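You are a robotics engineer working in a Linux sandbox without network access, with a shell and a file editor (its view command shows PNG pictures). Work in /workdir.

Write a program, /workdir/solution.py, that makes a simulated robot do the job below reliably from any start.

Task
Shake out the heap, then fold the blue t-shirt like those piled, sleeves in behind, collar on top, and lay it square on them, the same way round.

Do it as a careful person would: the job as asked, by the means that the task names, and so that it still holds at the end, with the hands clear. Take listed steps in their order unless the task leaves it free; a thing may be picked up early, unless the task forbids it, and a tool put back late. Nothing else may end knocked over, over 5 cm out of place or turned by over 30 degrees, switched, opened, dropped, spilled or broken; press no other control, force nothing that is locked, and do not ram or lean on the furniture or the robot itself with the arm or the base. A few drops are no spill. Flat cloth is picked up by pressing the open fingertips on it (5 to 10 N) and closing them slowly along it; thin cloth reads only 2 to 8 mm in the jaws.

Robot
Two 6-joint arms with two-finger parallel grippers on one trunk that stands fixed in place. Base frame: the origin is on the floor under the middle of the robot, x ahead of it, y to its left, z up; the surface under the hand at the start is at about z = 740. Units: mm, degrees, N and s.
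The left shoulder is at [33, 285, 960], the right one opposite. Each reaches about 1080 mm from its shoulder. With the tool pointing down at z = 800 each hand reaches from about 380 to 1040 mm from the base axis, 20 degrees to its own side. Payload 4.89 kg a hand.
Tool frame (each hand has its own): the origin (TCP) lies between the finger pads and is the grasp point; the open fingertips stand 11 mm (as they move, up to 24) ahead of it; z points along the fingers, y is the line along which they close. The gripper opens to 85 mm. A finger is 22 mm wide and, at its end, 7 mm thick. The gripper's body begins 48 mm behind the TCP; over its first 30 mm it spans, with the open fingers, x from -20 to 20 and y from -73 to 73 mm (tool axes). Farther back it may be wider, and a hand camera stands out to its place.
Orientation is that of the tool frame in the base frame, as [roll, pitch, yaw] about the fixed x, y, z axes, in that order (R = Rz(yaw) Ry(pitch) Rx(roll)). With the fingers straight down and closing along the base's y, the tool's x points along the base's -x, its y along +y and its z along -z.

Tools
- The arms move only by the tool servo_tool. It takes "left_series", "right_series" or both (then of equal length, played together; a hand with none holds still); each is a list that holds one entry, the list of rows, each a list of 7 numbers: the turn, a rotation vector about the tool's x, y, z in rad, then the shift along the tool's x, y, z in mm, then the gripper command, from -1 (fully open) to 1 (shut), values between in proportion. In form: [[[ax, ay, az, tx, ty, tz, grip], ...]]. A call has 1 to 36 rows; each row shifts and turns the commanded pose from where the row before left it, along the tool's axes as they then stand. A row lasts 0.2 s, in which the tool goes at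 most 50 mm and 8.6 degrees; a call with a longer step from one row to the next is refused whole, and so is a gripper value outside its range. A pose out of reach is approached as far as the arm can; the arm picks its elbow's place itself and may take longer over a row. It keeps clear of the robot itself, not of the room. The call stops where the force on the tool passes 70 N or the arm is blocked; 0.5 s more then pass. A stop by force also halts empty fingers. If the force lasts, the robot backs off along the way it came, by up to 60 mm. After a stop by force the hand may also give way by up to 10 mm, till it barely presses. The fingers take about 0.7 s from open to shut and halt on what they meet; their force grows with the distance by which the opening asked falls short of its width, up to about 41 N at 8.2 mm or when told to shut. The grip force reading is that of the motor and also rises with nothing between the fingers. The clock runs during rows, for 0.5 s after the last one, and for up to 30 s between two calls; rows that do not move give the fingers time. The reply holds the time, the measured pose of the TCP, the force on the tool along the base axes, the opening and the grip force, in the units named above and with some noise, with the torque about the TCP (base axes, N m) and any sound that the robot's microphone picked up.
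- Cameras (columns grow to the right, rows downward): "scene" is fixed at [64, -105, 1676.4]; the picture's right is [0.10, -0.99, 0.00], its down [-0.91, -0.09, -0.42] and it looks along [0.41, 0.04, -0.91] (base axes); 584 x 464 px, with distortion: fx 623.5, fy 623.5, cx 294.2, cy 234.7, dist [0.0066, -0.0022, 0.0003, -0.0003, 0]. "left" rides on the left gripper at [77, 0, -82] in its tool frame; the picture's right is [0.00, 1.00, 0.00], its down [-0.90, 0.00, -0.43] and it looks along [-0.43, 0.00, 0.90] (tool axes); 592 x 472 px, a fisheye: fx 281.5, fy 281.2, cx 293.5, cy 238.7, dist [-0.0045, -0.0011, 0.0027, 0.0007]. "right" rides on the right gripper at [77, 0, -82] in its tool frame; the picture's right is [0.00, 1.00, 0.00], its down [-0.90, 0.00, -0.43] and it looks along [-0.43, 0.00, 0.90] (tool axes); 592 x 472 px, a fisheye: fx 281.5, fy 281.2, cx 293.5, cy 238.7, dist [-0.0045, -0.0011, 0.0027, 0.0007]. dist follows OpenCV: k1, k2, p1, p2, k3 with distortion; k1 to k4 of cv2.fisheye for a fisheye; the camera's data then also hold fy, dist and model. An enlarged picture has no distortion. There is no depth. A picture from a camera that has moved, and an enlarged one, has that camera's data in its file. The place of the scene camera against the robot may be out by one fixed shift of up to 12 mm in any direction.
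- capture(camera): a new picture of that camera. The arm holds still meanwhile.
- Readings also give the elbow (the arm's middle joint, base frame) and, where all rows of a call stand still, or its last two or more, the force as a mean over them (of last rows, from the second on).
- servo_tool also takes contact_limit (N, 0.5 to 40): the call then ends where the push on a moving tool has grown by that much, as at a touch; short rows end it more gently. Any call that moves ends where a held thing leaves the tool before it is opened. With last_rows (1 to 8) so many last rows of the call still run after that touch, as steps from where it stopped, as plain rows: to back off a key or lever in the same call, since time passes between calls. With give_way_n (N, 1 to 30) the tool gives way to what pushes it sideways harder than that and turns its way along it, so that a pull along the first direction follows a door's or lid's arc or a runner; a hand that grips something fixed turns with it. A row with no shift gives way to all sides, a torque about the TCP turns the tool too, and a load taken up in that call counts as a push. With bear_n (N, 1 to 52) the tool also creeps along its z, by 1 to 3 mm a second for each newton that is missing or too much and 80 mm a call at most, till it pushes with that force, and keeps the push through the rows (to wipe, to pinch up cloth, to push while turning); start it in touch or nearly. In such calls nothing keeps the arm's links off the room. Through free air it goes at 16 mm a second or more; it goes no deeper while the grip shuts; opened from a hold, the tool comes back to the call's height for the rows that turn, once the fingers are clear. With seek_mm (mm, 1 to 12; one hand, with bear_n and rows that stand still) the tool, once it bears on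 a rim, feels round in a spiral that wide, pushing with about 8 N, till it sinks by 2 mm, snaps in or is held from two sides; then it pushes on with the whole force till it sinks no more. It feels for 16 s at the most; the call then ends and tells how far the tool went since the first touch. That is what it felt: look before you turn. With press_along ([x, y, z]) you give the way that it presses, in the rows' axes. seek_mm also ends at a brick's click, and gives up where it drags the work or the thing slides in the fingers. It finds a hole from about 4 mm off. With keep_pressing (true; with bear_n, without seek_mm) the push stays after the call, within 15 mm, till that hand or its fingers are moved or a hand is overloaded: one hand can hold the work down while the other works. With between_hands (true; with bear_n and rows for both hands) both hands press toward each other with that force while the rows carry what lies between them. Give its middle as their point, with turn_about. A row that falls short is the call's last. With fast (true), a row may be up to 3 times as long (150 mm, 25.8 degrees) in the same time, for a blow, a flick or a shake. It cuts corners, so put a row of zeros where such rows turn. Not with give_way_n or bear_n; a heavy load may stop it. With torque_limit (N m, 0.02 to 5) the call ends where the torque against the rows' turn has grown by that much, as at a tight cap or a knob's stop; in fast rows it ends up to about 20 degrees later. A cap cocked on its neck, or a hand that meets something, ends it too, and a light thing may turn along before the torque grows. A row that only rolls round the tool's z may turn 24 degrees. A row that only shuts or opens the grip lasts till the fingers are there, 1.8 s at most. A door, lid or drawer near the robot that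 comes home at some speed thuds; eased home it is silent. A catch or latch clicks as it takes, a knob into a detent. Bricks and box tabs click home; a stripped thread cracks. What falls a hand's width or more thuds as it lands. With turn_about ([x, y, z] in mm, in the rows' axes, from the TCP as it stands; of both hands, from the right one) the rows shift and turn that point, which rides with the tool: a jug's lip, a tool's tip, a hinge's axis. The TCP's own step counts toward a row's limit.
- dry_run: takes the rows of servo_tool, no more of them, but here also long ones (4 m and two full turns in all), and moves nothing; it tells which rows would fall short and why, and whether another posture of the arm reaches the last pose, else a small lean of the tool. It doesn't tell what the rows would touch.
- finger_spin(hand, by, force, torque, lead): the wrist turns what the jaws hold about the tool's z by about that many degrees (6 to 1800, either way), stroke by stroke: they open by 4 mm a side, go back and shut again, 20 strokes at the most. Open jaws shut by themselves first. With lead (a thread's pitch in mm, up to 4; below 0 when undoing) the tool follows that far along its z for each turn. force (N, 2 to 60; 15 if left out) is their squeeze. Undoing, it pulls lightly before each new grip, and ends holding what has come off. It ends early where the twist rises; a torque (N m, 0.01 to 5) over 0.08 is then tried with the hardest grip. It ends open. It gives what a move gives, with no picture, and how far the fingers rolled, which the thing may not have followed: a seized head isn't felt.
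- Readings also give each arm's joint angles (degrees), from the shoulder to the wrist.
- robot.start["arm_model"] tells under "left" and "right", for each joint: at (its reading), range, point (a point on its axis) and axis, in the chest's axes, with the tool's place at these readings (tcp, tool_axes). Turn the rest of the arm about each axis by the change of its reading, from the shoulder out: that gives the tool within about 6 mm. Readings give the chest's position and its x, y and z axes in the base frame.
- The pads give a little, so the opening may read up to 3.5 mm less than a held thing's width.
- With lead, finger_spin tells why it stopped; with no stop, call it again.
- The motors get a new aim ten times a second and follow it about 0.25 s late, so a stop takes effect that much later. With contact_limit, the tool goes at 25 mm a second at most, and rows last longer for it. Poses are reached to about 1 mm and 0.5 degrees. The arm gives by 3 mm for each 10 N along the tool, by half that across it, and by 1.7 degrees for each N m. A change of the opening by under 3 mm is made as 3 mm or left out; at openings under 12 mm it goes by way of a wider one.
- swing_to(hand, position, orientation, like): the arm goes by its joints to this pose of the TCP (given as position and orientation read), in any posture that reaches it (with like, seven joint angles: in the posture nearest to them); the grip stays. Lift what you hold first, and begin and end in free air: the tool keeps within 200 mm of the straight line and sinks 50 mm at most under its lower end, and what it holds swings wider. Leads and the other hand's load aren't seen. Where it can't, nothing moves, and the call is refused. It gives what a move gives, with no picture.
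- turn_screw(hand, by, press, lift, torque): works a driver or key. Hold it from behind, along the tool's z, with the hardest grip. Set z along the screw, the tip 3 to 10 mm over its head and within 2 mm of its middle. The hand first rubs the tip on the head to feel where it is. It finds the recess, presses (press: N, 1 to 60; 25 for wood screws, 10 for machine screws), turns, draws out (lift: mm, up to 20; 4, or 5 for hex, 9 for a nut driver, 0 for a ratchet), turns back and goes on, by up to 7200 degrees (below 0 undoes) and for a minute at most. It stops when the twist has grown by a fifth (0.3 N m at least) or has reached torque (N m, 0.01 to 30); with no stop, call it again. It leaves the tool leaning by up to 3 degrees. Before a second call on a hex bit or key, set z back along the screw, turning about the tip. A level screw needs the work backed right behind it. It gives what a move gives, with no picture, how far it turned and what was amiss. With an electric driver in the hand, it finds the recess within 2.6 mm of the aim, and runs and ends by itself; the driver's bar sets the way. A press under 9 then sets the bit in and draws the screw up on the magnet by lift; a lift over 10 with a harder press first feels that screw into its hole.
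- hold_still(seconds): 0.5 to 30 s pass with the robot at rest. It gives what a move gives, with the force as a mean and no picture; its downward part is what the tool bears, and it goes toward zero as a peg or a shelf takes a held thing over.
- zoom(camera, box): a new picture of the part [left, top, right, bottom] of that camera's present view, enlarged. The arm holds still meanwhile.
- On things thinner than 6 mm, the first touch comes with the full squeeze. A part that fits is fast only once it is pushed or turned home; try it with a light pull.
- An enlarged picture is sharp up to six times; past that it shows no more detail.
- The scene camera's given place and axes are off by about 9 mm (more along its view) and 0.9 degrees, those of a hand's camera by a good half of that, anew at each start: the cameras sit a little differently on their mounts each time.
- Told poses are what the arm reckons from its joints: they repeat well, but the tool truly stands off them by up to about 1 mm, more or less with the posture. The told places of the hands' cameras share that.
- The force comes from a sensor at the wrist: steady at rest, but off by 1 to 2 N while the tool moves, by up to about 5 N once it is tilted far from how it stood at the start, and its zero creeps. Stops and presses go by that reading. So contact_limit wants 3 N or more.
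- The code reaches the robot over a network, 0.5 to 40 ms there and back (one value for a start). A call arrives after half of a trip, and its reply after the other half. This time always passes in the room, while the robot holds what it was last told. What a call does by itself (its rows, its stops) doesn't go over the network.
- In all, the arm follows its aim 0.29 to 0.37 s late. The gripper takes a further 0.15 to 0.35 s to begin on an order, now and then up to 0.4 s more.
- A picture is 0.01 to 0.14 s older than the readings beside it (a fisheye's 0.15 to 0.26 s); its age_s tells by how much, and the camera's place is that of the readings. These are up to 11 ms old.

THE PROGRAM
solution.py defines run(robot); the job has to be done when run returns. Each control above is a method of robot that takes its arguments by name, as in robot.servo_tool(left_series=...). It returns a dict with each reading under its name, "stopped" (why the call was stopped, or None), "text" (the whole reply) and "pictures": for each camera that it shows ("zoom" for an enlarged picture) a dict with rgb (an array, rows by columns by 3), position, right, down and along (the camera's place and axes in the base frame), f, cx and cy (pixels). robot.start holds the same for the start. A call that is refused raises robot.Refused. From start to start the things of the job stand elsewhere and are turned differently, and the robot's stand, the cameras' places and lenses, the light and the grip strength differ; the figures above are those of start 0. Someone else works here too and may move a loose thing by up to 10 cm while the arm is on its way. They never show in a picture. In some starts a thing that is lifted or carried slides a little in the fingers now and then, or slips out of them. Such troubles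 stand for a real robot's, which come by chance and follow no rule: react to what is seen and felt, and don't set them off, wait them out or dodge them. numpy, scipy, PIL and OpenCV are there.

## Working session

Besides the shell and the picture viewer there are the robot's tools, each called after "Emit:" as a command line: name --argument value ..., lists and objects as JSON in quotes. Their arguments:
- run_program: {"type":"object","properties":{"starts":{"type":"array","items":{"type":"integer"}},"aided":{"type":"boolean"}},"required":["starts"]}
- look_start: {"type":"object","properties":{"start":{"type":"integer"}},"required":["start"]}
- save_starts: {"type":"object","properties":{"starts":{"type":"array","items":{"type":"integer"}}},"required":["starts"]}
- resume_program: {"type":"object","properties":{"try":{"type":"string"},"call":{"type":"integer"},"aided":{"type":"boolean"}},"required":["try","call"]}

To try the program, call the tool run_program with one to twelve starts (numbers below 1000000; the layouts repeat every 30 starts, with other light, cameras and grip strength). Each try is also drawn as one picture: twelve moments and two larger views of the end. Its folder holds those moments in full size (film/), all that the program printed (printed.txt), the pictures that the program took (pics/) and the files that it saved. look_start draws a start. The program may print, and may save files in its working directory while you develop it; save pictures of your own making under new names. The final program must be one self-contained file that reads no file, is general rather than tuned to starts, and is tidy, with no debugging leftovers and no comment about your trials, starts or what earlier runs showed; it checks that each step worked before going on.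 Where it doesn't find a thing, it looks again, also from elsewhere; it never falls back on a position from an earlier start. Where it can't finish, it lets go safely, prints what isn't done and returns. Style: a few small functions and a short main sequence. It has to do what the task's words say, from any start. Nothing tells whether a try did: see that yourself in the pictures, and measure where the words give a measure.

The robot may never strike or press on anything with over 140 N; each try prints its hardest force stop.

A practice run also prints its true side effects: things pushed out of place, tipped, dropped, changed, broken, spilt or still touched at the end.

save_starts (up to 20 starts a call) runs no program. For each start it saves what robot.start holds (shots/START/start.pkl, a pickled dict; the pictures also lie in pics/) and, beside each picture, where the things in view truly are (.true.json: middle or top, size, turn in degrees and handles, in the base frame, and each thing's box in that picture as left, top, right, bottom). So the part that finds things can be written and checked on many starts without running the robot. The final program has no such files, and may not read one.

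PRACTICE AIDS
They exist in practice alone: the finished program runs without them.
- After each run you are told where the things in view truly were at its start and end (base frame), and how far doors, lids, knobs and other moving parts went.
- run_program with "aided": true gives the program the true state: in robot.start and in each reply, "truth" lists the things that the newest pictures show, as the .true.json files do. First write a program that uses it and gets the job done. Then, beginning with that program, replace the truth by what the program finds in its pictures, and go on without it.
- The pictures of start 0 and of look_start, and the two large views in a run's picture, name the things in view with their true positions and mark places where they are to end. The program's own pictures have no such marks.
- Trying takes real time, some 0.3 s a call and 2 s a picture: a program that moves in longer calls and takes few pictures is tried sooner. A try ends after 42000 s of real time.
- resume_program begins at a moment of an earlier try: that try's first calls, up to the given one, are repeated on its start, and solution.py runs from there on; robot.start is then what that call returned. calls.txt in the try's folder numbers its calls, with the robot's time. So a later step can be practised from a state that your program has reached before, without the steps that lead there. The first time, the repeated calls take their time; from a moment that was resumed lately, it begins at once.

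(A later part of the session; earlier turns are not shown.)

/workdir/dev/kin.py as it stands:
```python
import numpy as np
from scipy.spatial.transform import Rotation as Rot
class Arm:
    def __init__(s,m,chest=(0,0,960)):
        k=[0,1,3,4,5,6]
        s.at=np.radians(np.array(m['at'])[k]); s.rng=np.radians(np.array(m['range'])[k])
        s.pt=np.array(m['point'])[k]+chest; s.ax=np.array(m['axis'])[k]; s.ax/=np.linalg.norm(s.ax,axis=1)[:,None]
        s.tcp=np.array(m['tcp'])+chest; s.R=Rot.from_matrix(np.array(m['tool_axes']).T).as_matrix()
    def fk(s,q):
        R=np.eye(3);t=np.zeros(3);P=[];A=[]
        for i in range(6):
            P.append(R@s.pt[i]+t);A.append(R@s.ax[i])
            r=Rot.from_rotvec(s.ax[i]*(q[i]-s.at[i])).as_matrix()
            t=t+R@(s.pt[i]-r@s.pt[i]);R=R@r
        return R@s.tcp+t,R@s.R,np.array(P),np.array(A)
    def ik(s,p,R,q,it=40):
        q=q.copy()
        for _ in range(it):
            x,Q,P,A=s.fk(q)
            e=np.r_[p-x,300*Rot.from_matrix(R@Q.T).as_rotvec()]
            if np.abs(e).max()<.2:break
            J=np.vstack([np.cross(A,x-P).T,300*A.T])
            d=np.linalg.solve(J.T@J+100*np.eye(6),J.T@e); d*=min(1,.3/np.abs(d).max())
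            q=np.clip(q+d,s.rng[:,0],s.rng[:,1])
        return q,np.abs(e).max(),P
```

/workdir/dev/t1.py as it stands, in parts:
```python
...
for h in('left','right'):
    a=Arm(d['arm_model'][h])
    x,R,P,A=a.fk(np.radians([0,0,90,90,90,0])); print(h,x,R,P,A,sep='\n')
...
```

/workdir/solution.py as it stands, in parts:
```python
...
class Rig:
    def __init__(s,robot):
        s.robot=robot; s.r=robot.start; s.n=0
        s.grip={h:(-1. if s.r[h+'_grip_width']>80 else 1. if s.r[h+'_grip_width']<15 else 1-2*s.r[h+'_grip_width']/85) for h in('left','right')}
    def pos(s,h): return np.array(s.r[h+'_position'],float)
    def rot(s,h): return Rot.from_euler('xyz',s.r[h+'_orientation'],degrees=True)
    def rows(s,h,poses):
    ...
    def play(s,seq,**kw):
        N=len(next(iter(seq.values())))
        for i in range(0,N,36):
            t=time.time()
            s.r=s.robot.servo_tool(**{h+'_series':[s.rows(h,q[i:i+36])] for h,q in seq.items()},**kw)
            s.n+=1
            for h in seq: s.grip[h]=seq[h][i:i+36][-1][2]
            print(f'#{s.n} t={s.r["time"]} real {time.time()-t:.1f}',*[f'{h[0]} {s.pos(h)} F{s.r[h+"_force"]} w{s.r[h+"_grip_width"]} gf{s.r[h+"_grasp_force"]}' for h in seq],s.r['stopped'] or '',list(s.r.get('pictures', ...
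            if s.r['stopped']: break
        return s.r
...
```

View /workdir/out/m.png

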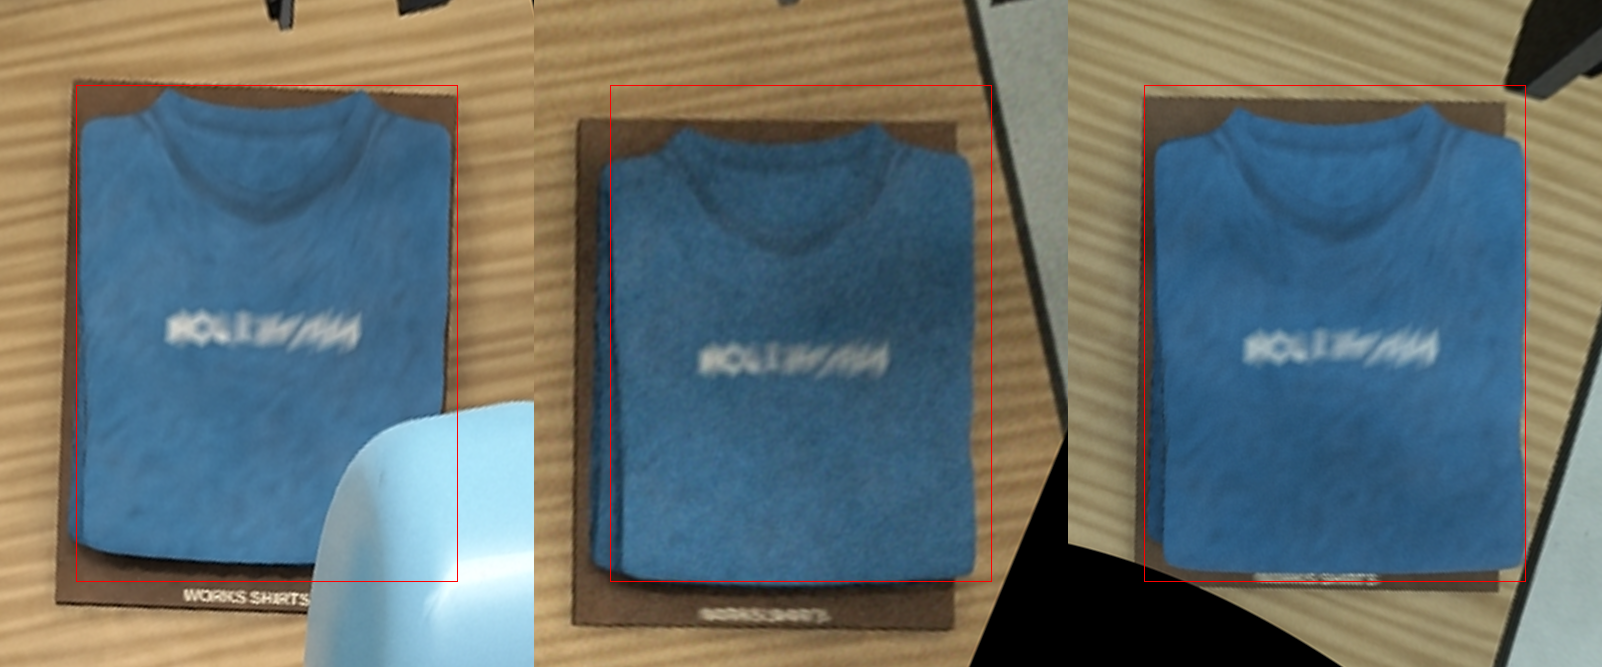

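```bash
cd /workdir; cat > dev/lib1.py <<'E'
import numpy as np, cv2, time, pickle, os
from scipy.spatial.transform import Rotation as Rot
np.set_printoptions(precision=1,suppress=True,linewidth=200)
TABLE=740.
HANDS=('left','right')
BASE={'left':np.array([60.,420]),'right':np.array([60.,-420])}
SIDE={'left':1,'right':-1}
def tool(heading,lean,roll):
    return Rot.from_euler('ZYZ',[heading,180-lean,roll],degrees=True)
def plane(h,p):
    d=np.asarray(p[:2],float)-BASE[h]
    return np.degrees(np.arctan2(d[1],d[0])+SIDE[h]*np.arcsin(min(1,134/np.hypot(*d))))
def unit(a):
    return np.array([np.cos(np.radians(a)),np.sin(np.radians(a))])
def P(xy,z,heading,lean=0.,roll=0.):
    return np.array([xy[0],xy[1],z,heading,lean,roll],float)
class Rig:
    def __init__(s,robot):
        s.robot=robot; s.r=robot.start; s.n=0
        s.grip={h:(-1. if s.r[h+'_grip_width']>15 else 1.) for h in HANDS}
        s.cmd={h:np.r_[s.pos(h),0,0,0] for h in HANDS}
        s.truth=None; s.note(s.r)
    def note(s,r):
        for t in r.get('truth',[]) or []:
            if 'works' in t['name']: s.truth=t
    def pos(s,h): return np.array(s.r[h+'_position'],float)
    def rot(s,h): return Rot.from_euler('xyz',s.r[h+'_orientation'],degrees=True)
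    def rows(s,h,poses):
        p,R=s.pos(h),s.rot(h); out=[]; last=s.cmd[h]
        for i,(q,g) in enumerate(poses):
            Q=tool(*q[3:])
            if np.array_equal(q,last): out.append([0]*6+[g]); continue
            out.append([*(R.inv()*Q).as_rotvec(),*R.inv().apply(q[:3]-p),g]); p,R,last=q[:3],Q,q
        return [[float(v) for v in r] for r in out]
    def path(s,*legs):
        """leg: dict(left=pose,right=pose,gl=,gr=,step=,n=,ease=)"""
        cur=dict(s.cmd); gr=dict(s.grip); seq={h:[] for h in HANDS}
        for leg in legs:
            tg={h:np.array(leg.get(h,cur[h]),float) for h in HANDS}
            d=max(max(np.linalg.norm((tg[h]-cur[h])[:3])/leg.get('step',70.),np.abs((tg[h]-cur[h])[3:]).sum()/leg.get('turn',20.)) for h in HANDS)
            ease=leg.get('ease',0.)
            n=leg.get('n',max(1,int(np.ceil(d*(1+ease*.5)))))
            for k in range(1,n+1):
                t=k/n; t=(1-ease)*t+ease*t*t*(3-2*t)
                for h in HANDS:
                    G=leg.get('g'+h[0],gr[h])
                    seq[h].append((tg[h] if k==n else cur[h]+(tg[h]-cur[h])*t,gr[h]+(G-gr[h])*k/n if leg.get('ramp') else G))
            cur=tg; gr={h:seq[h][-1][1] for h in HANDS}
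        return seq
    def go(s,*legs,tag='',**kw):
        seq=s.path(*legs)
        used=[h for h in HANDS if any(h in l or 'g'+h[0] in l for l in legs)]
        if not any(k in kw for k in('bear_n','contact_limit')): kw['fast']=True
        return s.play({h:seq[h] for h in used},tag,**kw)
    def play(s,seq,tag='',**kw):
        N=len(next(iter(seq.values())))
        for i in range(0,N,36):
            t=time.time(); t0=s.r['time']
            s.r=s.robot.servo_tool(**{h+'_series':[s.rows(h,q[i:i+36])] for h,q in seq.items()},**kw)
            s.n+=1
            for h in seq: s.cmd[h],s.grip[h]=seq[h][i:i+36][-1]
            print(f'#{s.n} {tag} rows {min(36,N-i)} t={s.r["time"]:.1f} (+{s.r["time"]-t0:.1f}) real {time.time()-t:.0f}',*[f'| {h[0]} {s.pos(h)} err{np.linalg.norm(s.pos(h)-s.cmd[h][:3]):.0f}/{np.degrees((s.rot(h).inv()*tool(*s.cmd[h][3:])).magnitude()):.0f} F{s.r[h+"_force"]} w{s.r[h+"_grip_width"]} gf{s.r[h+"_grasp_force"]}' for h in seq],s.r['stopped'] or '',flush=True)
            if s.r['stopped']: print(s.r['text']); break
        return s.r
    def cap(s,c,tag='',box=None):
        r=s.robot.capture(camera=c) if box is None else s.robot.zoom(camera=c,box=[int(b) for b in box])
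        s.n+=1; s.note(r); pic=r['pictures'][c if box is None else 'zoom']
        if not getattr(s.robot,'mock',0):
            pickle.dump(dict(pic=pic,truth=s.truth,cmd=dict(s.cmd),cam=c,r={k:v for k,v in r.items() if k!='pictures'}),open(f'c{s.n:03d}_{tag}_{c}{"" if box is None else "Z"}.pkl','wb'))
            if s.truth: print(f'#{s.n} cap {c} {tag}',np.array(s.truth['own_corners']).astype(int).tolist(),s.truth['neck'],s.truth['lies_open'],flush=True)
        return pic
E
cat > dev/layouts.py <<'E'
import json,numpy as np
near=[190,445,445,255,490,390,440,190,300,350,390,190,380,280,445,195,445,195,200,305,295,250,250,290,200,350,200,245,170,300]
out={}
for s in range(30):
    th={}
    for c in ('scene','left','right'):
        for t in json.load(open(f'shots/{s}/pics/000_{c}.true.json'))['things']: th[(t['name'],t['centre'][2])]=t
    h=th[('blue works t-shirt',786.)]['centre']; p=th[('folded blue t-shirt',777.)]
    out[(int(h[0]),int(h[1]))]=(s,near[s],p['centre'][0],p['centre'][1],p['yaw']+90)
print('LAY=',out)
E
python3 dev/layouts.py > dev/lay.py
cat > dev/mock.py <<'E'
import pickle,sys,json,numpy as np
sys.path.insert(0,'/workdir/dev')
from kin import *
def segdist(a,b,c,d):
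    t=np.linspace(0,1,12)[:,None]
    return np.linalg.norm((a+(b-a)*t)[:,None]-(c+(d-c)*t)[None],axis=2).min()
class Mock:
    mock=True
    class Refused(Exception): pass
    def __init__(s,start,truthfn=None):
        s.start=pickle.load(open(f'/workdir/shots/{start}/start.pkl','rb'))
        s.start['truth']=sum([json.load(open(f'/workdir/shots/{start}/pics/000_{c}.true.json'))['things'] for c in('scene','left','right')],[])
        s.arm={h:Arm(s.start['arm_model'][h]) for h in('left','right')}
        s.q={h:s.arm[h].at.copy() for h in s.arm}; s.t=0; s.g={h:-1 for h in s.arm}; s.truthfn=truthfn; s.issues=[]; s.n=0
    def reply(s):
        r=dict(time=round(s.t,1),stopped=None,text='',pictures={})
        for h in s.arm:
            x,R,_,_=s.arm[h].fk(s.q[h])
            r[h+'_position']=list(x); r[h+'_orientation']=list(Rot.from_matrix(R).as_euler('xyz',degrees=True))
            r[h+'_force']=[0,0,0]; r[h+'_grip_width']=max(4,(1-s.g[h])*42.5); r[h+'_grasp_force']=0
            r[h+'_joint angles']=list(np.degrees(np.insert(s.q[h],2,0)))
        return r
    def caps(s,h):
        x,R,P,A=s.arm[h].fk(s.q[h]); z=R[:,2]; w=55 if s.g[h]<0.5 else 45
        return [(P[2],P[3],42),(P[3],P[4],45),(P[4]+(P[4]-P[5])*.4,P[5],45),(P[5]-z*50,x-z*140,45),(x-z*100+R[:,1]*(w-30),x-z*100-R[:,1]*(w-30),35),(x-z*60+R[:,1]*(w-10),x-z*60-R[:,1]*(w-10),18),(x+R@[77,0,-92],x+R@[77,0,-100],22),(x,x-z*50,8)]
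    def servo_tool(s,left_series=None,right_series=None,fast=False,**kw):
        s.n+=1
        ser={h:v[0] for h,v in(('left',left_series),('right',right_series)) if v}
        T={h:s.arm[h].fk(s.q[h])[:2] for h in ser}; k=3 if fast else 1; bad={}
        N=len(next(iter(ser.values()))); assert N<=36
        for i in range(N):
            for h in ser:
                r=np.array(ser[h][i]); p,R=T[h]
                if np.linalg.norm(r[3:6])>50*k or np.degrees(np.linalg.norm(r[:3]))>8.6*k: bad[h+' step']=(i,r.round(2).tolist())
                T[h]=p+R@r[3:6],R@Rot.from_rotvec(r[:3]).as_matrix()
                q,e,P=s.arm[h].ik(*T[h],s.q[h])
                if np.degrees(np.abs(q-s.q[h]).max())>34: bad[h+' speed']=(i,np.degrees(q-s.q[h]).round().tolist())
                s.q[h]=q; s.g[h]=r[6]
                if e>2: bad[h+' reach']=(i,round(e),T[h][0].round().tolist(),np.degrees(q).round().tolist())
                low=[min(a[2],b[2])-w for a,b,w in s.caps(h)[:-1]]
                if min(low)<745: bad[h+' low']=(i,np.round(low).tolist())
            L,Rr=s.caps('left'),s.caps('right')
            d=min((segdist(a,b,c,e)-w-v,j,k2) for j,(a,b,w) in enumerate(L) for k2,(c,e,v) in enumerate(Rr))
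            if d[0]<15 and d[0]<bad.get('near',(0,(99,)))[1][0]: bad['near']=(i,d)
            s.t+=.2
        s.t+=.5
        if bad: s.issues.append((s.n,bad)); print('   !!!',bad)
        return s.reply()
    def capture(s,camera):
        s.n+=1
        r=s.reply(); r['pictures']={camera:s.start['pictures'][camera]}
        if s.truthfn: r['truth']=s.truthfn(s,r)
        return r
    def zoom(s,camera,box):
        r=s.capture(camera); r['pictures']['zoom']=r['pictures'][camera]; return r
E
cat > dev/e2.py <<'E'
def layout(g):
    c=g.truth['centre']
    k=min(LAY,key=lambda k:np.hypot(k[0]-c[0],k[1]-c[1])); return LAY[k]
def corners(g): return np.array(g.truth['own_corners'])
def survey(g,tag,xy,hands=HANDS):
    for h in hands: g.cap(h,tag)
    g.cap('scene',tag)
def air_grab(g,h,idx,tag,view,dz=22,lean=65):
    """from the viewing pose, take corner idx (None: lowest)"""
    g.cap(h,tag+'1'); g.cap('scene',tag+'1')
    c=corners(g); idx=int(np.argmin(c[:,2])) if idx is None else idx
    hd=g.cmd[h][3]
    g.go({h:P(c[idx,:2]-110*unit(hd),c[idx,2]+dz+10,hd,lean),'ease':.5},tag='near')
    g.cap(h,tag+'2'); c=corners(g)
    return idx,P(c[idx,:2]+5*unit(hd),c[idx,2]+dz,hd,lean)
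def run(robot):
    g=Rig(robot)
    s,near,px,py,pa=layout(g)
    V={3:'hem',13:'hem',8:'hem',20:'hem',9:'diag',19:'diag',29:'diag',5:'diag',23:'drag',25:'drag',21:'drag',27:'drag'}.get(s,'hem')
    print('start',s,V)
    yp=py+200  # left edge of the pile
    c=np.array(g.truth['centre'])
    st=np.array([max(520,near+200),yp+280])
    hr,hl=plane('right',st),plane('left',st)
    viewl=P(st-260*unit(hl-15),900,hl-15,65)
    hh=plane('right',c)
    g.go(dict(right=P(c,1000,hh),left=P([450,450],1100,0,20)),dict(right=P(c,910,hh)),tag='over')
    g.go(dict(right=P(c,835,hh),step=45),dict(gr=1.),
         dict(right=P(st,1460,hr,65),left=viewl,ease=.6),tag='lift')
    ia,ga=air_grab(g,'left',None,'hangP',viewl)
    d=unit(90)
    top=P(st,1740,hl,100,-165)
    g.go(dict(left=ga,step=45),dict(gl=1.),
         dict(left=P(st+190*d,1330,hl,70,-80),right=P(st-190*d,1330,hr,30),ease=.5),
         dict(left=P(st+170*d,1420,hl,80,-100),right=P(st-210*d,1230,hr,10),gr=-1.,n=3),
         dict(left=P(st+150*d,1480,hl,85,-120),right=P(st-230*d,1200,hr,10),n=2),
         dict(left=top,right=P(st-300*unit(hr+10),1230 if V!='diag' else 950,hr+10,65),ease=.5),tag='swap')
    g.cap('right','hangA0')
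    lo=top.copy(); lo[2]-=110
    g.go(dict(left=lo,n=1),dict(left=top,n=1),dict(left=lo,n=1),dict(left=top,n=1),dict(left=top+[0,0,.5,0,0,0],n=3),tag='shake')
    over=lambda h,xy,z=1150:P(xy,z,0,0)
    if V=='drag':
        g.cap('right','hangA1'); g.cap('scene','hangA1')
        a=np.array([near+170,yp+120]); b=np.array([near+430,yp+680])
        g.go(dict(left=P(a,1560,plane('left',a),85,-165),right=P([520,yp-150],1200,20,10),ease=.5),
             dict(left=P(a+.2*(b-a),1380,plane('left',a),75,-150)),
             dict(left=P(b,800,plane('left',b),0,-90),right=P([near+420,yp+100],1150,0,0)),tag='drag')
        survey(g,'dragged',None)
        cs=corners(g); B=cs[1-ia]
        if B[2]>790: return
        u=(cs[ia]-B)[:2]; u/=np.linalg.norm(u)
        return
    if V=='hem':
        ib,gb=air_grab(g,'right',1-ia,'hangA',None,dz=12)
    else:
        ib,gb=air_grab(g,'right',None,'hangA',None)
    D=top[2]-gb[2]-15; print('span',D)
    yc=max(yp+400,yp+20+D/2) if V=='diag' else yp+390
    def both(x,z,lean,D=D):
        l,r=np.array([x,yc+D/2]),np.array([x,yc-D/2])
        return dict(left=P(l,z,0,lean,-90),right=P(r,z,15,lean,90+15))
    H=1500 if V=='hem' else 1330
    x0=st[0]
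    g.go(dict(right=gb,step=45),dict(gr=1.),dict(**both(x0,H,55,D-60),ease=.5),dict(**both(x0,H,55),n=2),tag='spread')
    survey(g,'spread',None)
    g.go(dict(**both(x0+40,H-100,55),n=1),dict(**both(x0,H,55),n=1),dict(**both(x0+40,H-100,55),n=1),dict(**both(x0,H,55),n=1),dict(**both(x0,H+1,55),n=2),tag='shake')
    survey(g,'shaken',None)
    if V=='hem':
        xs,xe,hang=near+20,near+670,700
    else:
        xs,xe,hang=near+40,near+560,520
    xs=max(xs,400)
    g.go(dict(**both(xs,740+hang-10,45),ease=.3),dict(**both(xe-60,840,20)),dict(**both(xe,765,15),step=40),
         dict(gl=-.3,gr=-.3),dict(**both(xe+10,850,15),gl=-1.,gr=-1.),dict(left=over('left',[near+430,yc+200]),right=over('right',[near+430,yc-220])),tag='lay')
    survey(g,'laid',None)
    for h in HANDS: g.cap(h,'laid',[130,20,460,300])
E
cat dev/lib1.py dev/lay.py dev/e2.py > solution.py
cat > dev/m2.py <<'E'
import sys; sys.path.insert(0,'/workdir'); sys.path.insert(0,'/workdir/dev')
from mock import *
import solution
def tf(m,r):
    l,rr=np.array(r['left_position']),np.array(r['right_position'])
    if m.g['left']<0: t=rr; oc=[t-[0,0,410],t-[20,20,580],t-[0,0,490],t-[0,0,100]]
    else: t=l; oc=[t-[40,0,470],t,t-[0,0,600],t-[20,0,850]]
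    return [dict(name='works',own_corners=oc,neck=t,lies_open=0)]
for s in map(int,sys.argv[1:]):
    m=Mock(s,tf); solution.run(m)
E
python3 dev/m2.py 3 13 8 20 9 19 29 5 23 25 21 27 | cut -c1-260 | grep -E -A1 'start|!!!' | cut -c1-250
```

```text
start 3 hem
#1 over rows 9 t=2.3 (+2.3) real 0 | l [ 450.   449.9 1099.9] err0/0 F[0, 0, 0] w85.0 gf0 | r [465.7  51.9 909.9] err0/0 F[0, 0, 0] w85.0 gf0 
   !!! {'left speed': (9, [-29.0, -20.0, -6.0, -56.0, -6.0, -44.0]), 'left reach': (14, 63, [299.0, 279.0, 900.0], [-62.0, -95.0, 161.0, 32.0, 21.0, -118.0])}
#2 lift rows 15 t=5.8 (+3.5) real 0 | l [363.1 224.3 952.8] err100/12 F[0, 0, 0] w85.0 gf0 | r [ 520.  143. 1460.] err0/0 F[0, 0, 0] w4 gf0 
   !!! {'left reach': (2, 11, [406.0, 181.0, 912.0], [-4.0, 43.0, 164.0, 269.0, 59.0, -17.0]), 'left speed': (2, [33.0, 138.0, 0.0, 151.0, 28.0, 27.0])}
#5 near rows 3 t=6.9 (+1.1) real 0 | l [416.9 181.3 913.6] err11/2 F[0, 0, 0] w85.0 gf0 
--
   !!! {'right reach': (19, 66, [935.0, 32.0, 850.0], [20.0, 86.0, 2.0, 96.0, 91.0, 110.0])}
#22 lay rows 27 t=26.7 (+5.9) real 0 | l [ 685.  453. 1150.] err0/0 F[0, 0, 0] w85.0 gf0 | r [ 684.9   33.  1150. ] err0/0 F[0, 0, 0] w85.0 gf0 
start 13 hem
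#1 over rows 4 t=1.3 (+1.3) real 0 | l [ 450.1  449.9 1099.9] err0/0 F[0, 0, 0] w85.0 gf0 | r [545.1  33.8 910. ] err0/0 F[0, 0, 0] w85.0 gf0 
   !!! {'left speed': (9, [-32.0, -21.0, -6.0, -57.0, -7.0, -46.0]), 'left reach': (15, 96, [284.0, 313.0, 900.0], [-83.0, -95.0, 159.0, 18.0, 35.0, -136.0])}
#2 lift rows 16 t=5.0 (+3.7) real 0 | l [379.  281.9 929.3] err104/8 F[0, 0, 0] w85.0 gf0 | r [ 520.  204. 1460.] err0/0 F[0, 0, 0] w4 gf0 
   !!! {'left reach': (2, 123, [400.0, 230.0, 912.0], [-94.0, -95.0, 152.0, -13.0, 37.0, -142.0])}
#5 near rows 3 t=6.1 (+1.1) real 0 | l [399.  244.  993.3] err82/23 F[0, 0, 0] w85.0 gf0 
   !!! {'left reach': (21, 199, [520.0, 248.0, 1663.0], [-116.0, -9.0, 2.0, -66.0, 35.0, -38.0]), 'left speed': (22, [0.0, -47.0, 68.0, 156.0, -72.0, 186.0])}
#7 swap rows 24 t=11.4 (+5.3) real 0 | l [ 520.  204. 1740.] err0/0 F[0, 0, 0] w4 gf0 | r [ 342.2  -37.6 1230. ] err0/0 F[0, 0, 0] w85.0 gf0 
--
   !!! {'left reach': (15, 46, [520.0, 535.0, 1500.0], [-170.0, -56.0, 80.0, 149.0, -86.0, 92.0])}
#14 spread rows 16 t=18.3 (+3.7) real 0 | l [ 526.8  489.2 1500. ] err47/6 F[0, 0, 0] w4 gf0 | r [ 520.    92.7 1500. ] err0/0 F[0, 0, 0] w4 gf0 
   !!! {'left reach': (5, 46, [520.0, 535.0, 1501.0], [-170.0, -56.0, 80.0, 149.0, -86.0, 92.0])}
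#18 shake rows 6 t=20.0 (+1.7) real 0 | l [ 526.8  489.2 1501. ] err47/6 F[0, 0, 0] w4 gf0 | r [ 520.    92.7 1501. ] err0/0 F[0, 0, 0] w4 gf0 
   !!! {'left reach': (26, 73, [710.0, 514.0, 1150.0], [-170.0, -82.0, 65.0, 163.0, -90.0, 4.0]), 'right reach': (26, 161, [710.0, 94.0, 1150.0], [29.0, 68.0, 2.0, 46.0, 90.0, 29.0]), 'right low': (20, [924.0, 921.0, 802.0, 800.0, 766.0, 740.0, 771.0
#22 lay rows 27 t=25.9 (+5.9) real 0 | l [ 712.4  441.2 1150. ] err73/6 F[0, 0, 0] w85.0 gf0 | r [655.7  62.9 989. ] err173/24 F[0, 0, 0] w85.0 gf0 
start 8 hem
#1 over rows 8 t=2.1 (+2.1) real 0 | l [ 450.   449.9 1100. ] err0/0 F[0, 0, 0] w85.0 gf0 | r [455.9  23.2 910.1] err0/0 F[0, 0, 0] w85.0 gf0 
   !!! {'left speed': (9, [-20.0, -20.0, -2.0, -43.0, -9.0, -32.0]), 'left reach': (14, 54, [304.0, 266.0, 900.0], [-65.0, -95.0, 162.0, 34.0, 27.0, -119.0])}
#2 lift rows 15 t=5.6 (+3.5) real 0 | l [360.  235.3 927.9] err70/9 F[0, 0, 0] w85.0 gf0 | r [ 520.  121. 1460.] err0/0 F[0, 0, 0] w4 gf0 
   !!! {'left reach': (1, 97, [378.0, 193.0, 908.0], [-14.0, 67.0, 164.0, 273.0, 48.0, -25.0]), 'left speed': (1, [48.0, 162.0, 3.0, 248.0, 26.0, 92.0])}
#5 near rows 3 t=6.7 (+1.1) real 0 | l [408.7 162.3 912. ] err0/0 F[0, 0, 0] w85.0 gf0 
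--
   !!! {'right reach': (22, 68, [909.0, 10.0, 936.0], [19.0, 79.0, 2.0, 84.0, 92.0, 83.0]), 'right low': (20, [847.0, 844.0, 727.0, 725.0, 691.0, 665.0, 696.0])}
#22 lay rows 28 t=26.7 (+6.1) real 0 | l [ 730.  431. 1150.] err0/0 F[0, 0, 0] w85.0 gf0 | r [ 729.8   10.9 1149.9] err0/0 F[0, 0, 0] w85.0 gf0 
start 20 hem
#1 over rows 7 t=1.9 (+1.9) real 0 | l [ 449.9  450.  1099.9] err0/0 F[0, 0, 0] w85.0 gf0 | r [524.1 -74.  909.9] err0/0 F[0, 0, 0] w85.0 gf0 
   !!! {'left speed': (10, [-24.0, -17.0, -6.0, -57.0, -5.0, -42.0]), 'left reach': (14, 58, [318.0, 232.0, 900.0], [-70.0, -95.0, 159.0, 11.0, 31.0, -138.0])}
#2 lift rows 15 t=5.4 (+3.5) real 0 | l [342.3 197.5 940.5] err59/12 F[0, 0, 0] w85.0 gf0 | r [ 520.   69. 1460.] err0/0 F[0, 0, 0] w4 gf0 
   !!! {'left reach': (2, 161, [414.0, 118.0, 912.0], [-105.0, -95.0, 144.0, -39.0, 58.0, -163.0])}
#5 near rows 3 t=6.5 (+1.1) real 0 | l [ 399.7  171.6 1073.1] err170/28 F[0, 0, 0] w85.0 gf0 
   !!! {'left step': (0, [-0.12, 0.4, 0.26, 163.07, 18.79, 89.88, -1.0]), 'left reach': (21, 231, [520.0, 113.0, 1663.0], [-111.0, -8.0, 2.0, -66.0, 45.0, -36.0]), 'left speed': (22, [-1.0, -50.0, 61.0, 149.0, -91.0, 187.0])}
#7 swap rows 24 t=11.8 (+5.3) real 0 | l [ 520.   69. 1740.] err0/0 F[0, 0, 0] w4 gf0 | r [ 308.8 -144.  1230. ] err0/0 F[0, 0, 0] w85.0 gf0 
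--
   !!! {'left reach': (24, 4, [832.0, 388.0, 1021.0], [-167.0, -95.0, 63.0, 141.0, -89.0, 51.0]), 'left speed': (19, [-0.0, 0.0, -41.0, -12.0, -0.0, -0.0]), 'right reach': (20, 138, [975.0, -42.0, 850.0], [15.0, 83.0, 2.0, 97.0, 90.0, 105.0])}
#22 lay rows 28 t=26.5 (+6.1) real 0 | l [ 725.  379. 1150.] err0/0 F[0, 0, 0] w85.0 gf0 | r [ 725.  -41. 1150.] err0/0 F[0, 0, 0] w85.0 gf0 
start 9 diag
#1 over rows 6 t=1.7 (+1.7) real 0 | l [ 450.1  449.5 1100.1] err1/0 F[0, 0, 0] w85.0 gf0 | r [537.9 155.9 910. ] err0/0 F[0, 0, 0] w85.0 gf0 
   !!! {'left speed': (9, [-26.0, -18.0, -5.0, -49.0, -7.0, -38.0]), 'left reach': (14, 99, [300.0, 348.0, 900.0], [-83.0, -94.0, 156.0, 11.0, 25.0, -137.0])}
#2 lift rows 15 t=5.2 (+3.5) real 0 | l [398.9 281.2 971.7] err139/14 F[0, 0, 0] w85.0 gf0 | r [ 550.  275. 1460.] err0/0 F[0, 0, 0] w4 gf0 
   !!! {'left reach': (2, 118, [424.0, 286.0, 912.0], [-103.0, -95.0, 152.0, -12.0, 37.0, -143.0])}
#5 near rows 3 t=6.3 (+1.1) real 0 | l [421.3 298.5 991.8] err81/23 F[0, 0, 0] w85.0 gf0 
   !!! {'left reach': (21, 177, [550.0, 319.0, 1663.0], [-126.0, -9.0, 2.0, -66.0, 37.0, -37.0]), 'left speed': (22, [1.0, -48.0, 67.0, 155.0, -75.0, 186.0])}
#7 swap rows 24 t=11.6 (+5.3) real 0 | l [ 550.  275. 1740.] err0/0 F[0, 0, 0] w4 gf0 | r [381.2  27.  950. ] err0/0 F[0, 0, 0] w85.0 gf0 
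--
   !!! {'left reach': (17, 559, [550.0, 828.0, 1330.0], [-170.0, -66.0, 92.0, 215.0, -144.0, -12.0])}
#14 spread rows 18 t=18.9 (+4.1) real 0 | l [ 339.4  306.9 1330. ] err562/107 F[0, 0, 0] w4 gf0 | r [ 550.   15. 1330.] err0/0 F[0, 0, 0] w4 gf0 
   !!! {'left step': (0, [-0.0, -1.52, -1.07, -90.44, 409.55, -409.93, 1.0]), 'left reach': (5, 559, [550.0, 828.0, 1331.0], [-170.0, -66.0, 92.0, 215.0, -144.0, -12.0])}
#18 shake rows 6 t=20.6 (+1.7) real 0 | l [ 339.4  306.9 1331. ] err562/107 F[0, 0, 0] w4 gf0 | r [ 550.   15. 1331.] err0/0 F[0, 0, 0] w4 gf0 
   !!! {'left step': (0, [-0.04, -1.5, -1.11, -7.63, 333.98, -432.52, 1.0]), 'left reach': (24, 193, [780.0, 621.0, 1150.0], [-170.0, -77.0, 48.0, 150.0, -90.0, -5.0]), 'left speed': (17, [0.0, 0.0, -40.0, -19.0, 33.0, 24.0]), 'right reach': (24, 644
#22 lay rows 25 t=26.1 (+5.5) real 0 | l [ 782.3  428.8 1150. ] err193/15 F[0, 0, 0] w85.0 gf0 | r [ 255.9 -166.2 1294.3] err656/144 F[0, 0, 0] w85.0 gf0 
start 19 diag
#1 over rows 6 t=1.7 (+1.7) real 0 | l [ 450.2  449.7 1100.1] err0/0 F[0, 0, 0] w85.0 gf0 | r [534.2 -61.  910.1] err0/0 F[0, 0, 0] w85.0 gf0 
   !!! {'left speed': (10, [-23.0, -15.0, -5.0, -47.0, -4.0, -38.0]), 'left reach': (15, 58, [303.0, 269.0, 900.0], [-75.0, -95.0, 157.0, 7.0, 30.0, -145.0])}
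#2 lift rows 16 t=5.4 (+3.7) real 0 | l [358.7 212.9 952.8] err95/11 F[0, 0, 0] w85.0 gf0 | r [ 520.  126. 1460.] err0/0 F[0, 0, 0] w4 gf0 
   !!! {'left reach': (2, 131, [408.0, 167.0, 912.0], [-102.0, -95.0, 147.0, -30.0, 50.0, -157.0])}
#5 near rows 3 t=6.5 (+1.1) real 0 | l [ 400.8  200.8 1038.6] err131/25 F[0, 0, 0] w85.0 gf0 
   !!! {'left reach': (21, 197, [520.0, 170.0, 1663.0], [-113.0, -9.0, 2.0, -66.0, 41.0, -36.0]), 'left speed': (22, [-0.0, -49.0, 64.0, 153.0, -83.0, 187.0]), 'right speed': (23, [-3.0, 29.0, 3.0, 42.0, -5.0, 2.0]), 'right reach': (23, 29, [323.0, -
#7 swap rows 24 t=11.8 (+5.3) real 0 | l [ 520.  126. 1740.] err0/0 F[0, 0, 0] w4 gf0 | r [352.9 -96.2 963.5] err33/4 F[0, 0, 0] w85.0 gf0 
--
   !!! {'left reach': (17, 298, [520.0, 679.0, 1330.0], [-170.0, -76.0, 109.0, 162.0, -114.0, 72.0])}
#14 spread rows 18 t=19.1 (+4.1) real 0 | l [ 493.3  381.2 1330. ] err299/39 F[0, 0, 0] w4 gf0 | r [ 520. -134. 1330.] err0/0 F[0, 0, 0] w4 gf0 
   !!! {'left step': (0, [-0.0, -0.56, -0.39, -272.48, 160.42, -54.55, 1.0]), 'left reach': (5, 298, [520.0, 679.0, 1331.0], [-170.0, -76.0, 109.0, 162.0, -114.0, 72.0])}
#18 shake rows 6 t=20.8 (+1.7) real 0 | l [ 493.3  381.2 1331. ] err299/39 F[0, 0, 0] w4 gf0 | r [ 520. -134. 1331.] err0/0 F[0, 0, 0] w4 gf0 
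   !!! {'left step': (0, [-0.05, -0.55, -0.41, -223.55, 133.47, -146.51, 1.0]), 'left reach': (24, 681, [735.0, 472.0, 1150.0], [-170.0, -16.0, 2.0, -66.0, -83.0, 6.0]), 'left speed': (16, [-1.0, 62.0, -76.0, 0.0, 30.0, -92.0]), 'right reach': (24, 1
#22 lay rows 25 t=26.3 (+5.5) real 0 | l [  53.7  585.6 1818.3] err961/129 F[0, 0, 0] w85.0 gf0 | r [ 693.8   31.8 1014.1] err144/20 F[0, 0, 0] w85.0 gf0 
start 29 diag
#1 over rows 5 t=1.5 (+1.5) real 0 | l [ 449.9  450.1 1100.2] err0/0 F[0, 0, 0] w85.0 gf0 | r [478.   27.  909.7] err0/0 F[0, 0, 0] w85.0 gf0 
   !!! {'left speed': (9, [-25.0, -17.0, -5.0, -49.0, -5.0, -39.0]), 'left reach': (14, 78, [291.0, 296.0, 900.0], [-65.0, -95.0, 161.0, 34.0, 23.0, -116.0])}
#2 lift rows 15 t=5.0 (+3.5) real 0 | l [371.1 241.2 950.3] err109/12 F[0, 0, 0] w85.0 gf0 | r [ 520.  172. 1460.] err0/0 F[0, 0, 0] w4 gf0 
   !!! {'left reach': (2, 28, [403.0, 204.0, 912.0], [-9.0, 49.0, 164.0, 273.0, 56.0, -18.0]), 'left speed': (2, [14.0, 139.0, 0.0, 127.0, 11.0, 12.0])}
#5 near rows 3 t=6.1 (+1.1) real 0 | l [430.8 208.9 897.1] err32/1 F[0, 0, 0] w85.0 gf0 
--
   !!! {'right reach': (24, 816, [730.0, 98.0, 1150.0], [27.0, 96.0, 36.0, -57.0, 89.0, 29.0]), 'right speed': (24, [1.0, 31.0, 34.0, -117.0, -2.0, -10.0]), 'right low': (24, [604.0, 601.0, 555.0, 668.0, 767.0, 822.0, 769.0])}
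#22 lay rows 25 t=25.9 (+5.5) real 0 | l [ 730.   518.3 1150. ] err0/0 F[0, 0, 0] w85.0 gf0 | r [577.3   3.1 902.2] err306/170 F[0, 0, 0] w85.0 gf0 
start 5 diag
#1 over rows 6 t=1.7 (+1.7) real 0 | l [ 449.9  449.9 1100.1] err0/0 F[0, 0, 0] w85.0 gf0 | r [662.   38.  910.1] err0/0 F[0, 0, 0] w85.0 gf0 
   !!! {'left speed': (11, [-18.0, -14.0, -5.0, -52.0, -7.0, -33.0]), 'left reach': (14, 63, [360.0, 283.0, 900.0], [-81.0, -95.0, 160.0, 14.0, 31.0, -132.0])}
#2 lift rows 15 t=5.2 (+3.5) real 0 | l [379.4 262.5 931.3] err42/14 F[0, 0, 0] w85.0 gf0 | r [ 590.  161. 1460.] err0/0 F[0, 0, 0] w4 gf0 
   !!! {'left reach': (2, 167, [473.0, 192.0, 912.0], [-118.0, -95.0, 144.0, -40.0, 60.0, -164.0])}
#5 near rows 3 t=6.3 (+1.1) real 0 | l [ 444.8  244.4 1078.7] err177/28 F[0, 0, 0] w85.0 gf0 
   !!! {'left step': (0, [-0.12, 0.41, 0.25, 169.97, 18.43, 91.66, -1.0]), 'left reach': (21, 218, [590.0, 205.0, 1663.0], [-125.0, -8.0, 2.0, -66.0, 47.0, -35.0]), 'left speed': (22, [0.0, -50.0, 59.0, 148.0, -96.0, 187.0])}
#7 swap rows 24 t=11.6 (+5.3) real 0 | l [ 590.  161. 1740.] err0/0 F[0, 0, 0] w4 gf0 | r [388.5 -61.3 950. ] err0/0 F[0, 0, 0] w85.0 gf0 
--
   !!! {'left reach': (17, 345, [590.0, 714.0, 1330.0], [-170.0, -80.0, 104.0, 153.0, -114.0, 72.0])}
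#14 spread rows 18 t=18.9 (+4.1) real 0 | l [ 553.9  368.3 1330. ] err347/40 F[0, 0, 0] w4 gf0 | r [ 590.  -99. 1330.] err0/0 F[0, 0, 0] w4 gf0 
   !!! {'left step': (0, [-0.0, -0.57, -0.4, -313.4, 175.91, -76.69, 1.0]), 'left reach': (5, 345, [590.0, 714.0, 1331.0], [-170.0, -80.0, 104.0, 153.0, -114.0, 72.0])}
#18 shake rows 6 t=20.6 (+1.7) real 0 | l [ 553.9  368.3 1331. ] err347/40 F[0, 0, 0] w4 gf0 | r [ 590.  -99. 1331.] err0/0 F[0, 0, 0] w4 gf0 
   !!! {'left step': (0, [-0.05, -0.56, -0.42, -255.7, 154.07, -175.93, 1.0]), 'left reach': (24, 85, [820.0, 507.0, 1150.0], [-170.0, -73.0, 35.0, 142.0, -90.0, 4.0]), 'left speed': (17, [0.0, 0.0, -13.0, 185.0, 13.0, -97.0]), 'right reach': (24, 72
#22 lay rows 25 t=26.1 (+5.5) real 0 | l [ 820.2  422.1 1150. ] err85/6 F[0, 0, 0] w85.0 gf0 | r [ 229.4 -143.6 1290.3] err650/145 F[0, 0, 0] w85.0 gf0 
start 23 drag
#1 over rows 7 t=1.9 (+1.9) real 0 | l [ 450.4  449.9 1100.1] err0/0 F[0, 0, 0] w85.0 gf0 | r [536.5 -70.1 910.1] err1/0 F[0, 0, 0] w85.0 gf0 
   !!! {'left speed': (10, [-18.0, -13.0, -3.0, -38.0, -4.0, -30.0]), 'left reach': (15, 65, [300.0, 276.0, 900.0], [-60.0, -95.0, 160.0, 29.0, 19.0, -121.0])}
#2 lift rows 16 t=5.6 (+3.7) real 0 | l [358.4 211.5 963.7] err108/13 F[0, 0, 0] w85.0 gf0 | r [ 520.  137. 1460.] err0/0 F[0, 0, 0] w4 gf0 
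   !!! {'left reach': (2, 6, [407.0, 176.0, 912.0], [-2.0, 42.0, 164.0, 267.0, 59.0, -16.0]), 'left speed': (2, [29.0, 134.0, 0.0, 136.0, 25.0, 23.0])}
#5 near rows 3 t=6.7 (+1.1) real 0 | l [413.1 175.9 913. ] err6/1 F[0, 0, 0] w85.0 gf0 
--
start 25 drag
#1 over rows 8 t=2.1 (+2.1) real 0 | l [ 450.1  449.9 1100.1] err0/0 F[0, 0, 0] w85.0 gf0 | r [556.1  79.  910. ] err0/0 F[0, 0, 0] w85.0 gf0 
   !!! {'left speed': (10, [-23.0, -15.0, -6.0, -53.0, -4.0, -40.0]), 'left reach': (14, 55, [326.0, 276.0, 900.0], [-76.0, -95.0, 159.0, 14.0, 30.0, -135.0])}
#2 lift rows 15 t=5.6 (+3.5) real 0 | l [369.2 240.1 940.3] err69/11 F[0, 0, 0] w85.0 gf0 | r [ 550.  143. 1460.] err0/0 F[0, 0, 0] w4 gf0 
   !!! {'left reach': (2, 142, [435.0, 179.0, 912.0], [-109.0, -95.0, 146.0, -34.0, 54.0, -160.0]), 'left speed': (1, [-27.0, 0.0, -10.0, -40.0, 18.0, -34.0])}
#5 near rows 3 t=6.7 (+1.1) real 0 | l [ 420.8  220.7 1054.5] err149/27 F[0, 0, 0] w85.0 gf0 
   !!! {'left step': (0, [-0.13, 0.35, 0.27, 141.05, 18.82, 83.72, -1.0]), 'left reach': (21, 206, [550.0, 187.0, 1663.0], [-119.0, -8.0, 2.0, -66.0, 44.0, -36.0]), 'left speed': (22, [-0.0, -49.0, 62.0, 151.0, -89.0, 187.0])}
#7 swap rows 24 t=12.0 (+5.3) real 0 | l [ 550.  143. 1740.] err0/0 F[0, 0, 0] w4 gf0 | r [ 351.7  -82.1 1230. ] err0/0 F[0, 0, 0] w85.0 gf0 
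--
   !!! {'left reach': (20, 376, [780.0, 543.0, 800.0], [-170.0, -95.0, 106.0, 154.0, -94.0, 108.0]), 'right reach': (20, 22, [770.0, -37.0, 1150.0], [19.0, 59.0, 2.0, 58.0, 90.0, 19.0])}
#12 drag rows 21 t=18.6 (+4.7) real 0 | l [ 643.8  435.7 1176. ] err414/40 F[0, 0, 0] w4 gf0 | r [ 766.9  -38.2 1127.8] err22/3 F[0, 0, 0] w85.0 gf0 
start 21 drag
#1 over rows 6 t=1.7 (+1.7) real 0 | l [ 449.9  449.9 1100. ] err0/0 F[0, 0, 0] w85.0 gf0 | r [487.9  71.7 909.9] err0/0 F[0, 0, 0] w85.0 gf0 
   !!! {'left speed': (9, [-30.0, -22.0, -6.0, -58.0, -7.0, -45.0]), 'left reach': (14, 60, [302.0, 272.0, 900.0], [-74.0, -95.0, 157.0, 7.0, 29.0, -144.0])}
#2 lift rows 15 t=5.2 (+3.5) real 0 | l [359.  212.5 955.2] err99/12 F[0, 0, 0] w85.0 gf0 | r [ 520.  131. 1460.] err0/0 F[0, 0, 0] w4 gf0 
   !!! {'left reach': (2, 130, [408.0, 171.0, 912.0], [-101.0, -95.0, 148.0, -29.0, 50.0, -157.0])}
#5 near rows 3 t=6.3 (+1.1) real 0 | l [ 400.7  203.6 1035.7] err128/25 F[0, 0, 0] w85.0 gf0 
   !!! {'left reach': (21, 197, [520.0, 175.0, 1663.0], [-113.0, -9.0, 2.0, -66.0, 40.0, -36.0]), 'left speed': (22, [-0.0, -49.0, 65.0, 153.0, -82.0, 187.0])}
#7 swap rows 24 t=11.6 (+5.3) real 0 | l [ 520.  131. 1740.] err0/0 F[0, 0, 0] w4 gf0 | r [ 324.7  -96.7 1230. ] err0/0 F[0, 0, 0] w85.0 gf0 
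--
   !!! {'left reach': (20, 356, [680.0, 531.0, 800.0], [-170.0, -95.0, 125.0, 166.0, -95.0, 111.0])}
#12 drag rows 21 t=18.2 (+4.7) real 0 | l [ 539.3  452.1 1156.3] err391/45 F[0, 0, 0] w4 gf0 | r [ 670.  -49. 1150.] err0/0 F[0, 0, 0] w85.0 gf0 
start 27 drag
#1 over rows 7 t=1.9 (+1.9) real 0 | l [ 450.3  449.8 1100.1] err0/0 F[0, 0, 0] w85.0 gf0 | r [440.9 -71.5 910.1] err0/0 F[0, 0, 0] w85.0 gf0 
   !!! {'left speed': (10, [-14.0, -19.0, -2.0, -40.0, -7.0, -26.0]), 'left reach': (14, 60, [321.0, 225.0, 900.0], [-69.0, -95.0, 160.0, 13.0, 31.0, -134.0])}
#2 lift rows 15 t=5.4 (+3.5) real 0 | l [339.  196.7 935. ] err49/13 F[0, 0, 0] w85.0 gf0 | r [ 520.   58. 1460.] err0/0 F[0, 0, 0] w4 gf0 
   !!! {'left reach': (2, 168, [416.0, 109.0, 912.0], [-106.0, -95.0, 143.0, -41.0, 59.0, -164.0])}
#5 near rows 3 t=6.5 (+1.1) real 0 | l [ 399.3  166.1 1079.6] err178/29 F[0, 0, 0] w85.0 gf0 
   !!! {'left step': (0, [-0.12, 0.41, 0.25, 170.97, 18.71, 92.04, -1.0]), 'left reach': (21, 239, [520.0, 102.0, 1663.0], [-111.0, -8.0, 2.0, -66.0, 45.0, -36.0]), 'left speed': (22, [-1.0, -50.0, 60.0, 149.0, -93.0, 188.0])}
#7 swap rows 24 t=11.8 (+5.3) real 0 | l [ 520.   58. 1740.] err0/0 F[0, 0, 0] w4 gf0 | r [ 305.9 -151.9 1230. ] err0/0 F[0, 0, 0] w85.0 gf0 
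--
   !!! {'left reach': (20, 351, [675.0, 458.0, 800.0], [-170.0, -95.0, 127.0, 168.0, -91.0, 115.0])}
#12 drag rows 21 t=18.4 (+4.7) real 0 | l [ 531.5  470.5 1150.9] err379/44 F[0, 0, 0] w4 gf0 | r [ 665. -122. 1150.] err0/0 F[0, 0, 0] w85.0 gf0 
```

```bash
cd /workdir; python3 - <<'E'
s=open('dev/lib1.py').read()
s=s.replace('''class Rig:''','''def stretch(h,p,lean):
    """distance shoulder - wrist for a tool that leans within the arm's plane"""
    r=np.sqrt(max(1,np.sum((np.asarray(p[:2])-BASE[h])**2)-134**2)); a=np.radians(lean)
    return np.hypot(r-242*np.sin(a)-100*np.cos(a),p[2]-960+242*np.cos(a)-100*np.sin(a))
def H(h,xy,z,yaw=None,lean=0.,roll=None):
    p=np.array([xy[0],xy[1],z],float); hd=plane(h,p)
    ls=np.arange(lean,131.); d=stretch(h,p,ls)
    ok=np.nonzero(d<=max(785,d.min()+8))[0]
    return P(p,z,hd,ls[ok[0]],hd-yaw if yaw is not None else roll or 0.)
class Rig:''')
open('dev/lib1.py','w').write(s)
E
cat > dev/e2.py <<'E'
def layout(g):
    c=g.truth['centre']
    k=min(LAY,key=lambda k:np.hypot(k[0]-c[0],k[1]-c[1])); return LAY[k]
def corners(g): return np.array(g.truth['own_corners'])
def survey(g,tag,hands=HANDS):
    for h in hands: g.cap(h,tag)
    g.cap('scene',tag)
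def air_grab(g,h,idx,tag,dz=22,lean=65):
    g.cap(h,tag+'1'); g.cap('scene',tag+'1')
    c=corners(g); idx=int(np.argmin(c[:,2])) if idx is None else idx
    hd=plane(h,c[idx])
    g.go({h:H(h,c[idx,:2]-90*unit(hd),c[idx,2]+dz+10,lean=lean),'ease':.5},tag='near')
    g.cap(h,tag+'2'); c=corners(g)
    return idx,H(h,c[idx,:2]+5*unit(hd),c[idx,2]+dz,lean=lean)
def run(robot):
    g=Rig(robot); L,R=HANDS
    s,near,px,py,pa=layout(g)
    V={3:'hem',13:'hem',8:'hem',20:'hem',9:'diag',19:'diag',29:'diag',5:'diag',23:'drag',25:'drag',21:'drag',27:'drag'}.get(s,'hem')
    print('start',s,V)
    yp=py+190  # left edge of the pile
    c=np.array(g.truth['centre'])
    st=np.array([650,min(yp+280,190)])
    hr,hl=plane('right',st),plane('left',st)
    viewl=H(L,st-150*unit(hl),930,lean=55)
    g.go(dict(right=H(R,c,1000),left=H(L,[520,450],1100)),dict(right=H(R,c,910)),tag='over')
    g.go(dict(right=H(R,c,835),step=45),dict(gr=1.),
         dict(right=H(R,(st+c[:2])/2,1200,lean=25),left=H(L,[520,400],1000,lean=25)),dict(right=H(R,st,1460,lean=65),left=viewl,ease=.3),tag='lift')
    ia,ga=air_grab(g,'left',None,'hangP')
    d=unit(90)
    top=H(L,st,1740,lean=95,roll=-165)
    g.go(dict(left=ga,step=45),dict(gl=1.),
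         dict(left=H(L,st+190*d,1330,lean=65,roll=-80),right=H(R,st-190*d,1330,lean=30),ease=.5),
         dict(left=H(L,st+170*d,1420,lean=70,roll=-100),right=H(R,st-210*d,1230,lean=10),gr=-1.,n=3),
         dict(left=H(L,st+150*d,1480,lean=75,roll=-120),right=H(R,st-230*d,1200,lean=10),n=2),
         dict(left=top,right=H(R,st-260*unit(hr),1230 if V!='diag' else 950,lean=65),ease=.5),tag='swap')
    g.cap('right','hangA0')
    lo=top.copy(); lo[2]-=110
    g.go(dict(left=lo,n=1),dict(left=top,n=1),dict(left=lo,n=1),dict(left=top,n=1),dict(left=top+[0,0,.5,0,0,0],n=3),tag='shake')
    if V=='drag':
        g.cap('right','hangA1'); g.cap('scene','hangA1')
        a=np.array([near+170,yp+120]); b=np.array([near+450,yp+680])
        g.go(dict(left=H(L,a,1560,lean=60,roll=-165),right=H(R,[520,yp-150],1200,0),ease=.5),
             dict(left=H(L,a+.2*(b-a),1380,lean=35,roll=-150)),
             dict(left=H(L,b,800,roll=-90),right=H(R,[near+330,yp+100],1130,30)),tag='drag')
        survey(g,'dragged')
        g.cap(R,'dragged',[130,20,460,300])
        return
    if V=='hem':
        ib,gb=air_grab(g,'right',1-ia,'hangA',dz=12)
    else:
        ib,gb=air_grab(g,'right',None,'hangA')
    D=top[2]-gb[2]-15; print('span',D)
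    yc=max(yp+400,yp+20+D/2) if V=='diag' else yp+390
    def both(x,z,D=D):
        l,r=np.array([x,yc+D/2]),np.array([x,yc-D/2])
        return dict(left=H(L,l,z,90,lean=np.interp(z,[900,1500],[0,45])),right=H(R,r,z,-90,lean=np.interp(z,[900,1500],[0,45])))
    Z=1500 if V=='hem' else 1330
    x0=600
    g.go(dict(right=gb,step=45),dict(gr=1.),dict(**both(x0,Z,D-60),ease=.5),dict(**both(x0,Z),n=2),tag='spread')
    survey(g,'spread')
    g.go(dict(**both(x0+40,Z-100),n=1),dict(**both(x0,Z),n=1),dict(**both(x0+40,Z-100),n=1),dict(**both(x0,Z),n=1),dict(**both(x0,Z+1),n=2),tag='shake')
    survey(g,'shaken')
    hang=700 if V=='hem' else 520
    xe=min(near+hang-30,60+np.sqrt(985**2-(yc-D/2+420)**2))
    xs=max(xe-hang+40,400)
    g.go(dict(**both(xs,740+hang-10),ease=.3),dict(**both((xs+xe)/2,740+hang/2+20)),dict(**both(xe-60,840)),dict(**both(xe,772),step=40),
         dict(gl=-.3,gr=-.3),dict(**both(xe,850),gl=-1.,gr=-1.),dict(left=H(L,[near+380,yc+200],1130,0),right=H(R,[near+330,yc-260],1130,0)),tag='lay')
    survey(g,'laid')
    for h in HANDS: g.cap(h,'laid',[130,20,460,300])
E
cat dev/lib1.py dev/lay.py dev/e2.py > solution.py
python3 dev/m2.py 3 13 8 20 9 19 29 5 23 25 21 27 | grep -E -A1 '^start|!!!' | grep -v '^--' | sed -E 's/ real.*//' | cut -c1-220
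```

```text
start 3 hem
#1 over rows 9 t=2.3 (+2.3)
start 13 hem
#1 over rows 4 t=1.3 (+1.3)
start 8 hem
#1 over rows 8 t=2.1 (+2.1)
start 20 hem
#1 over rows 7 t=1.9 (+1.9)
start 9 diag
#1 over rows 6 t=1.7 (+1.7)
start 19 diag
#1 over rows 6 t=1.7 (+1.7)
start 29 diag
#1 over rows 5 t=1.5 (+1.5)
start 5 diag
#1 over rows 6 t=1.7 (+1.7)
start 23 drag
#1 over rows 7 t=1.9 (+1.9)
start 25 drag
#1 over rows 8 t=2.1 (+2.1)
start 21 drag
#1 over rows 6 t=1.7 (+1.7)
start 27 drag
#1 over rows 7 t=1.9 (+1.9)
```

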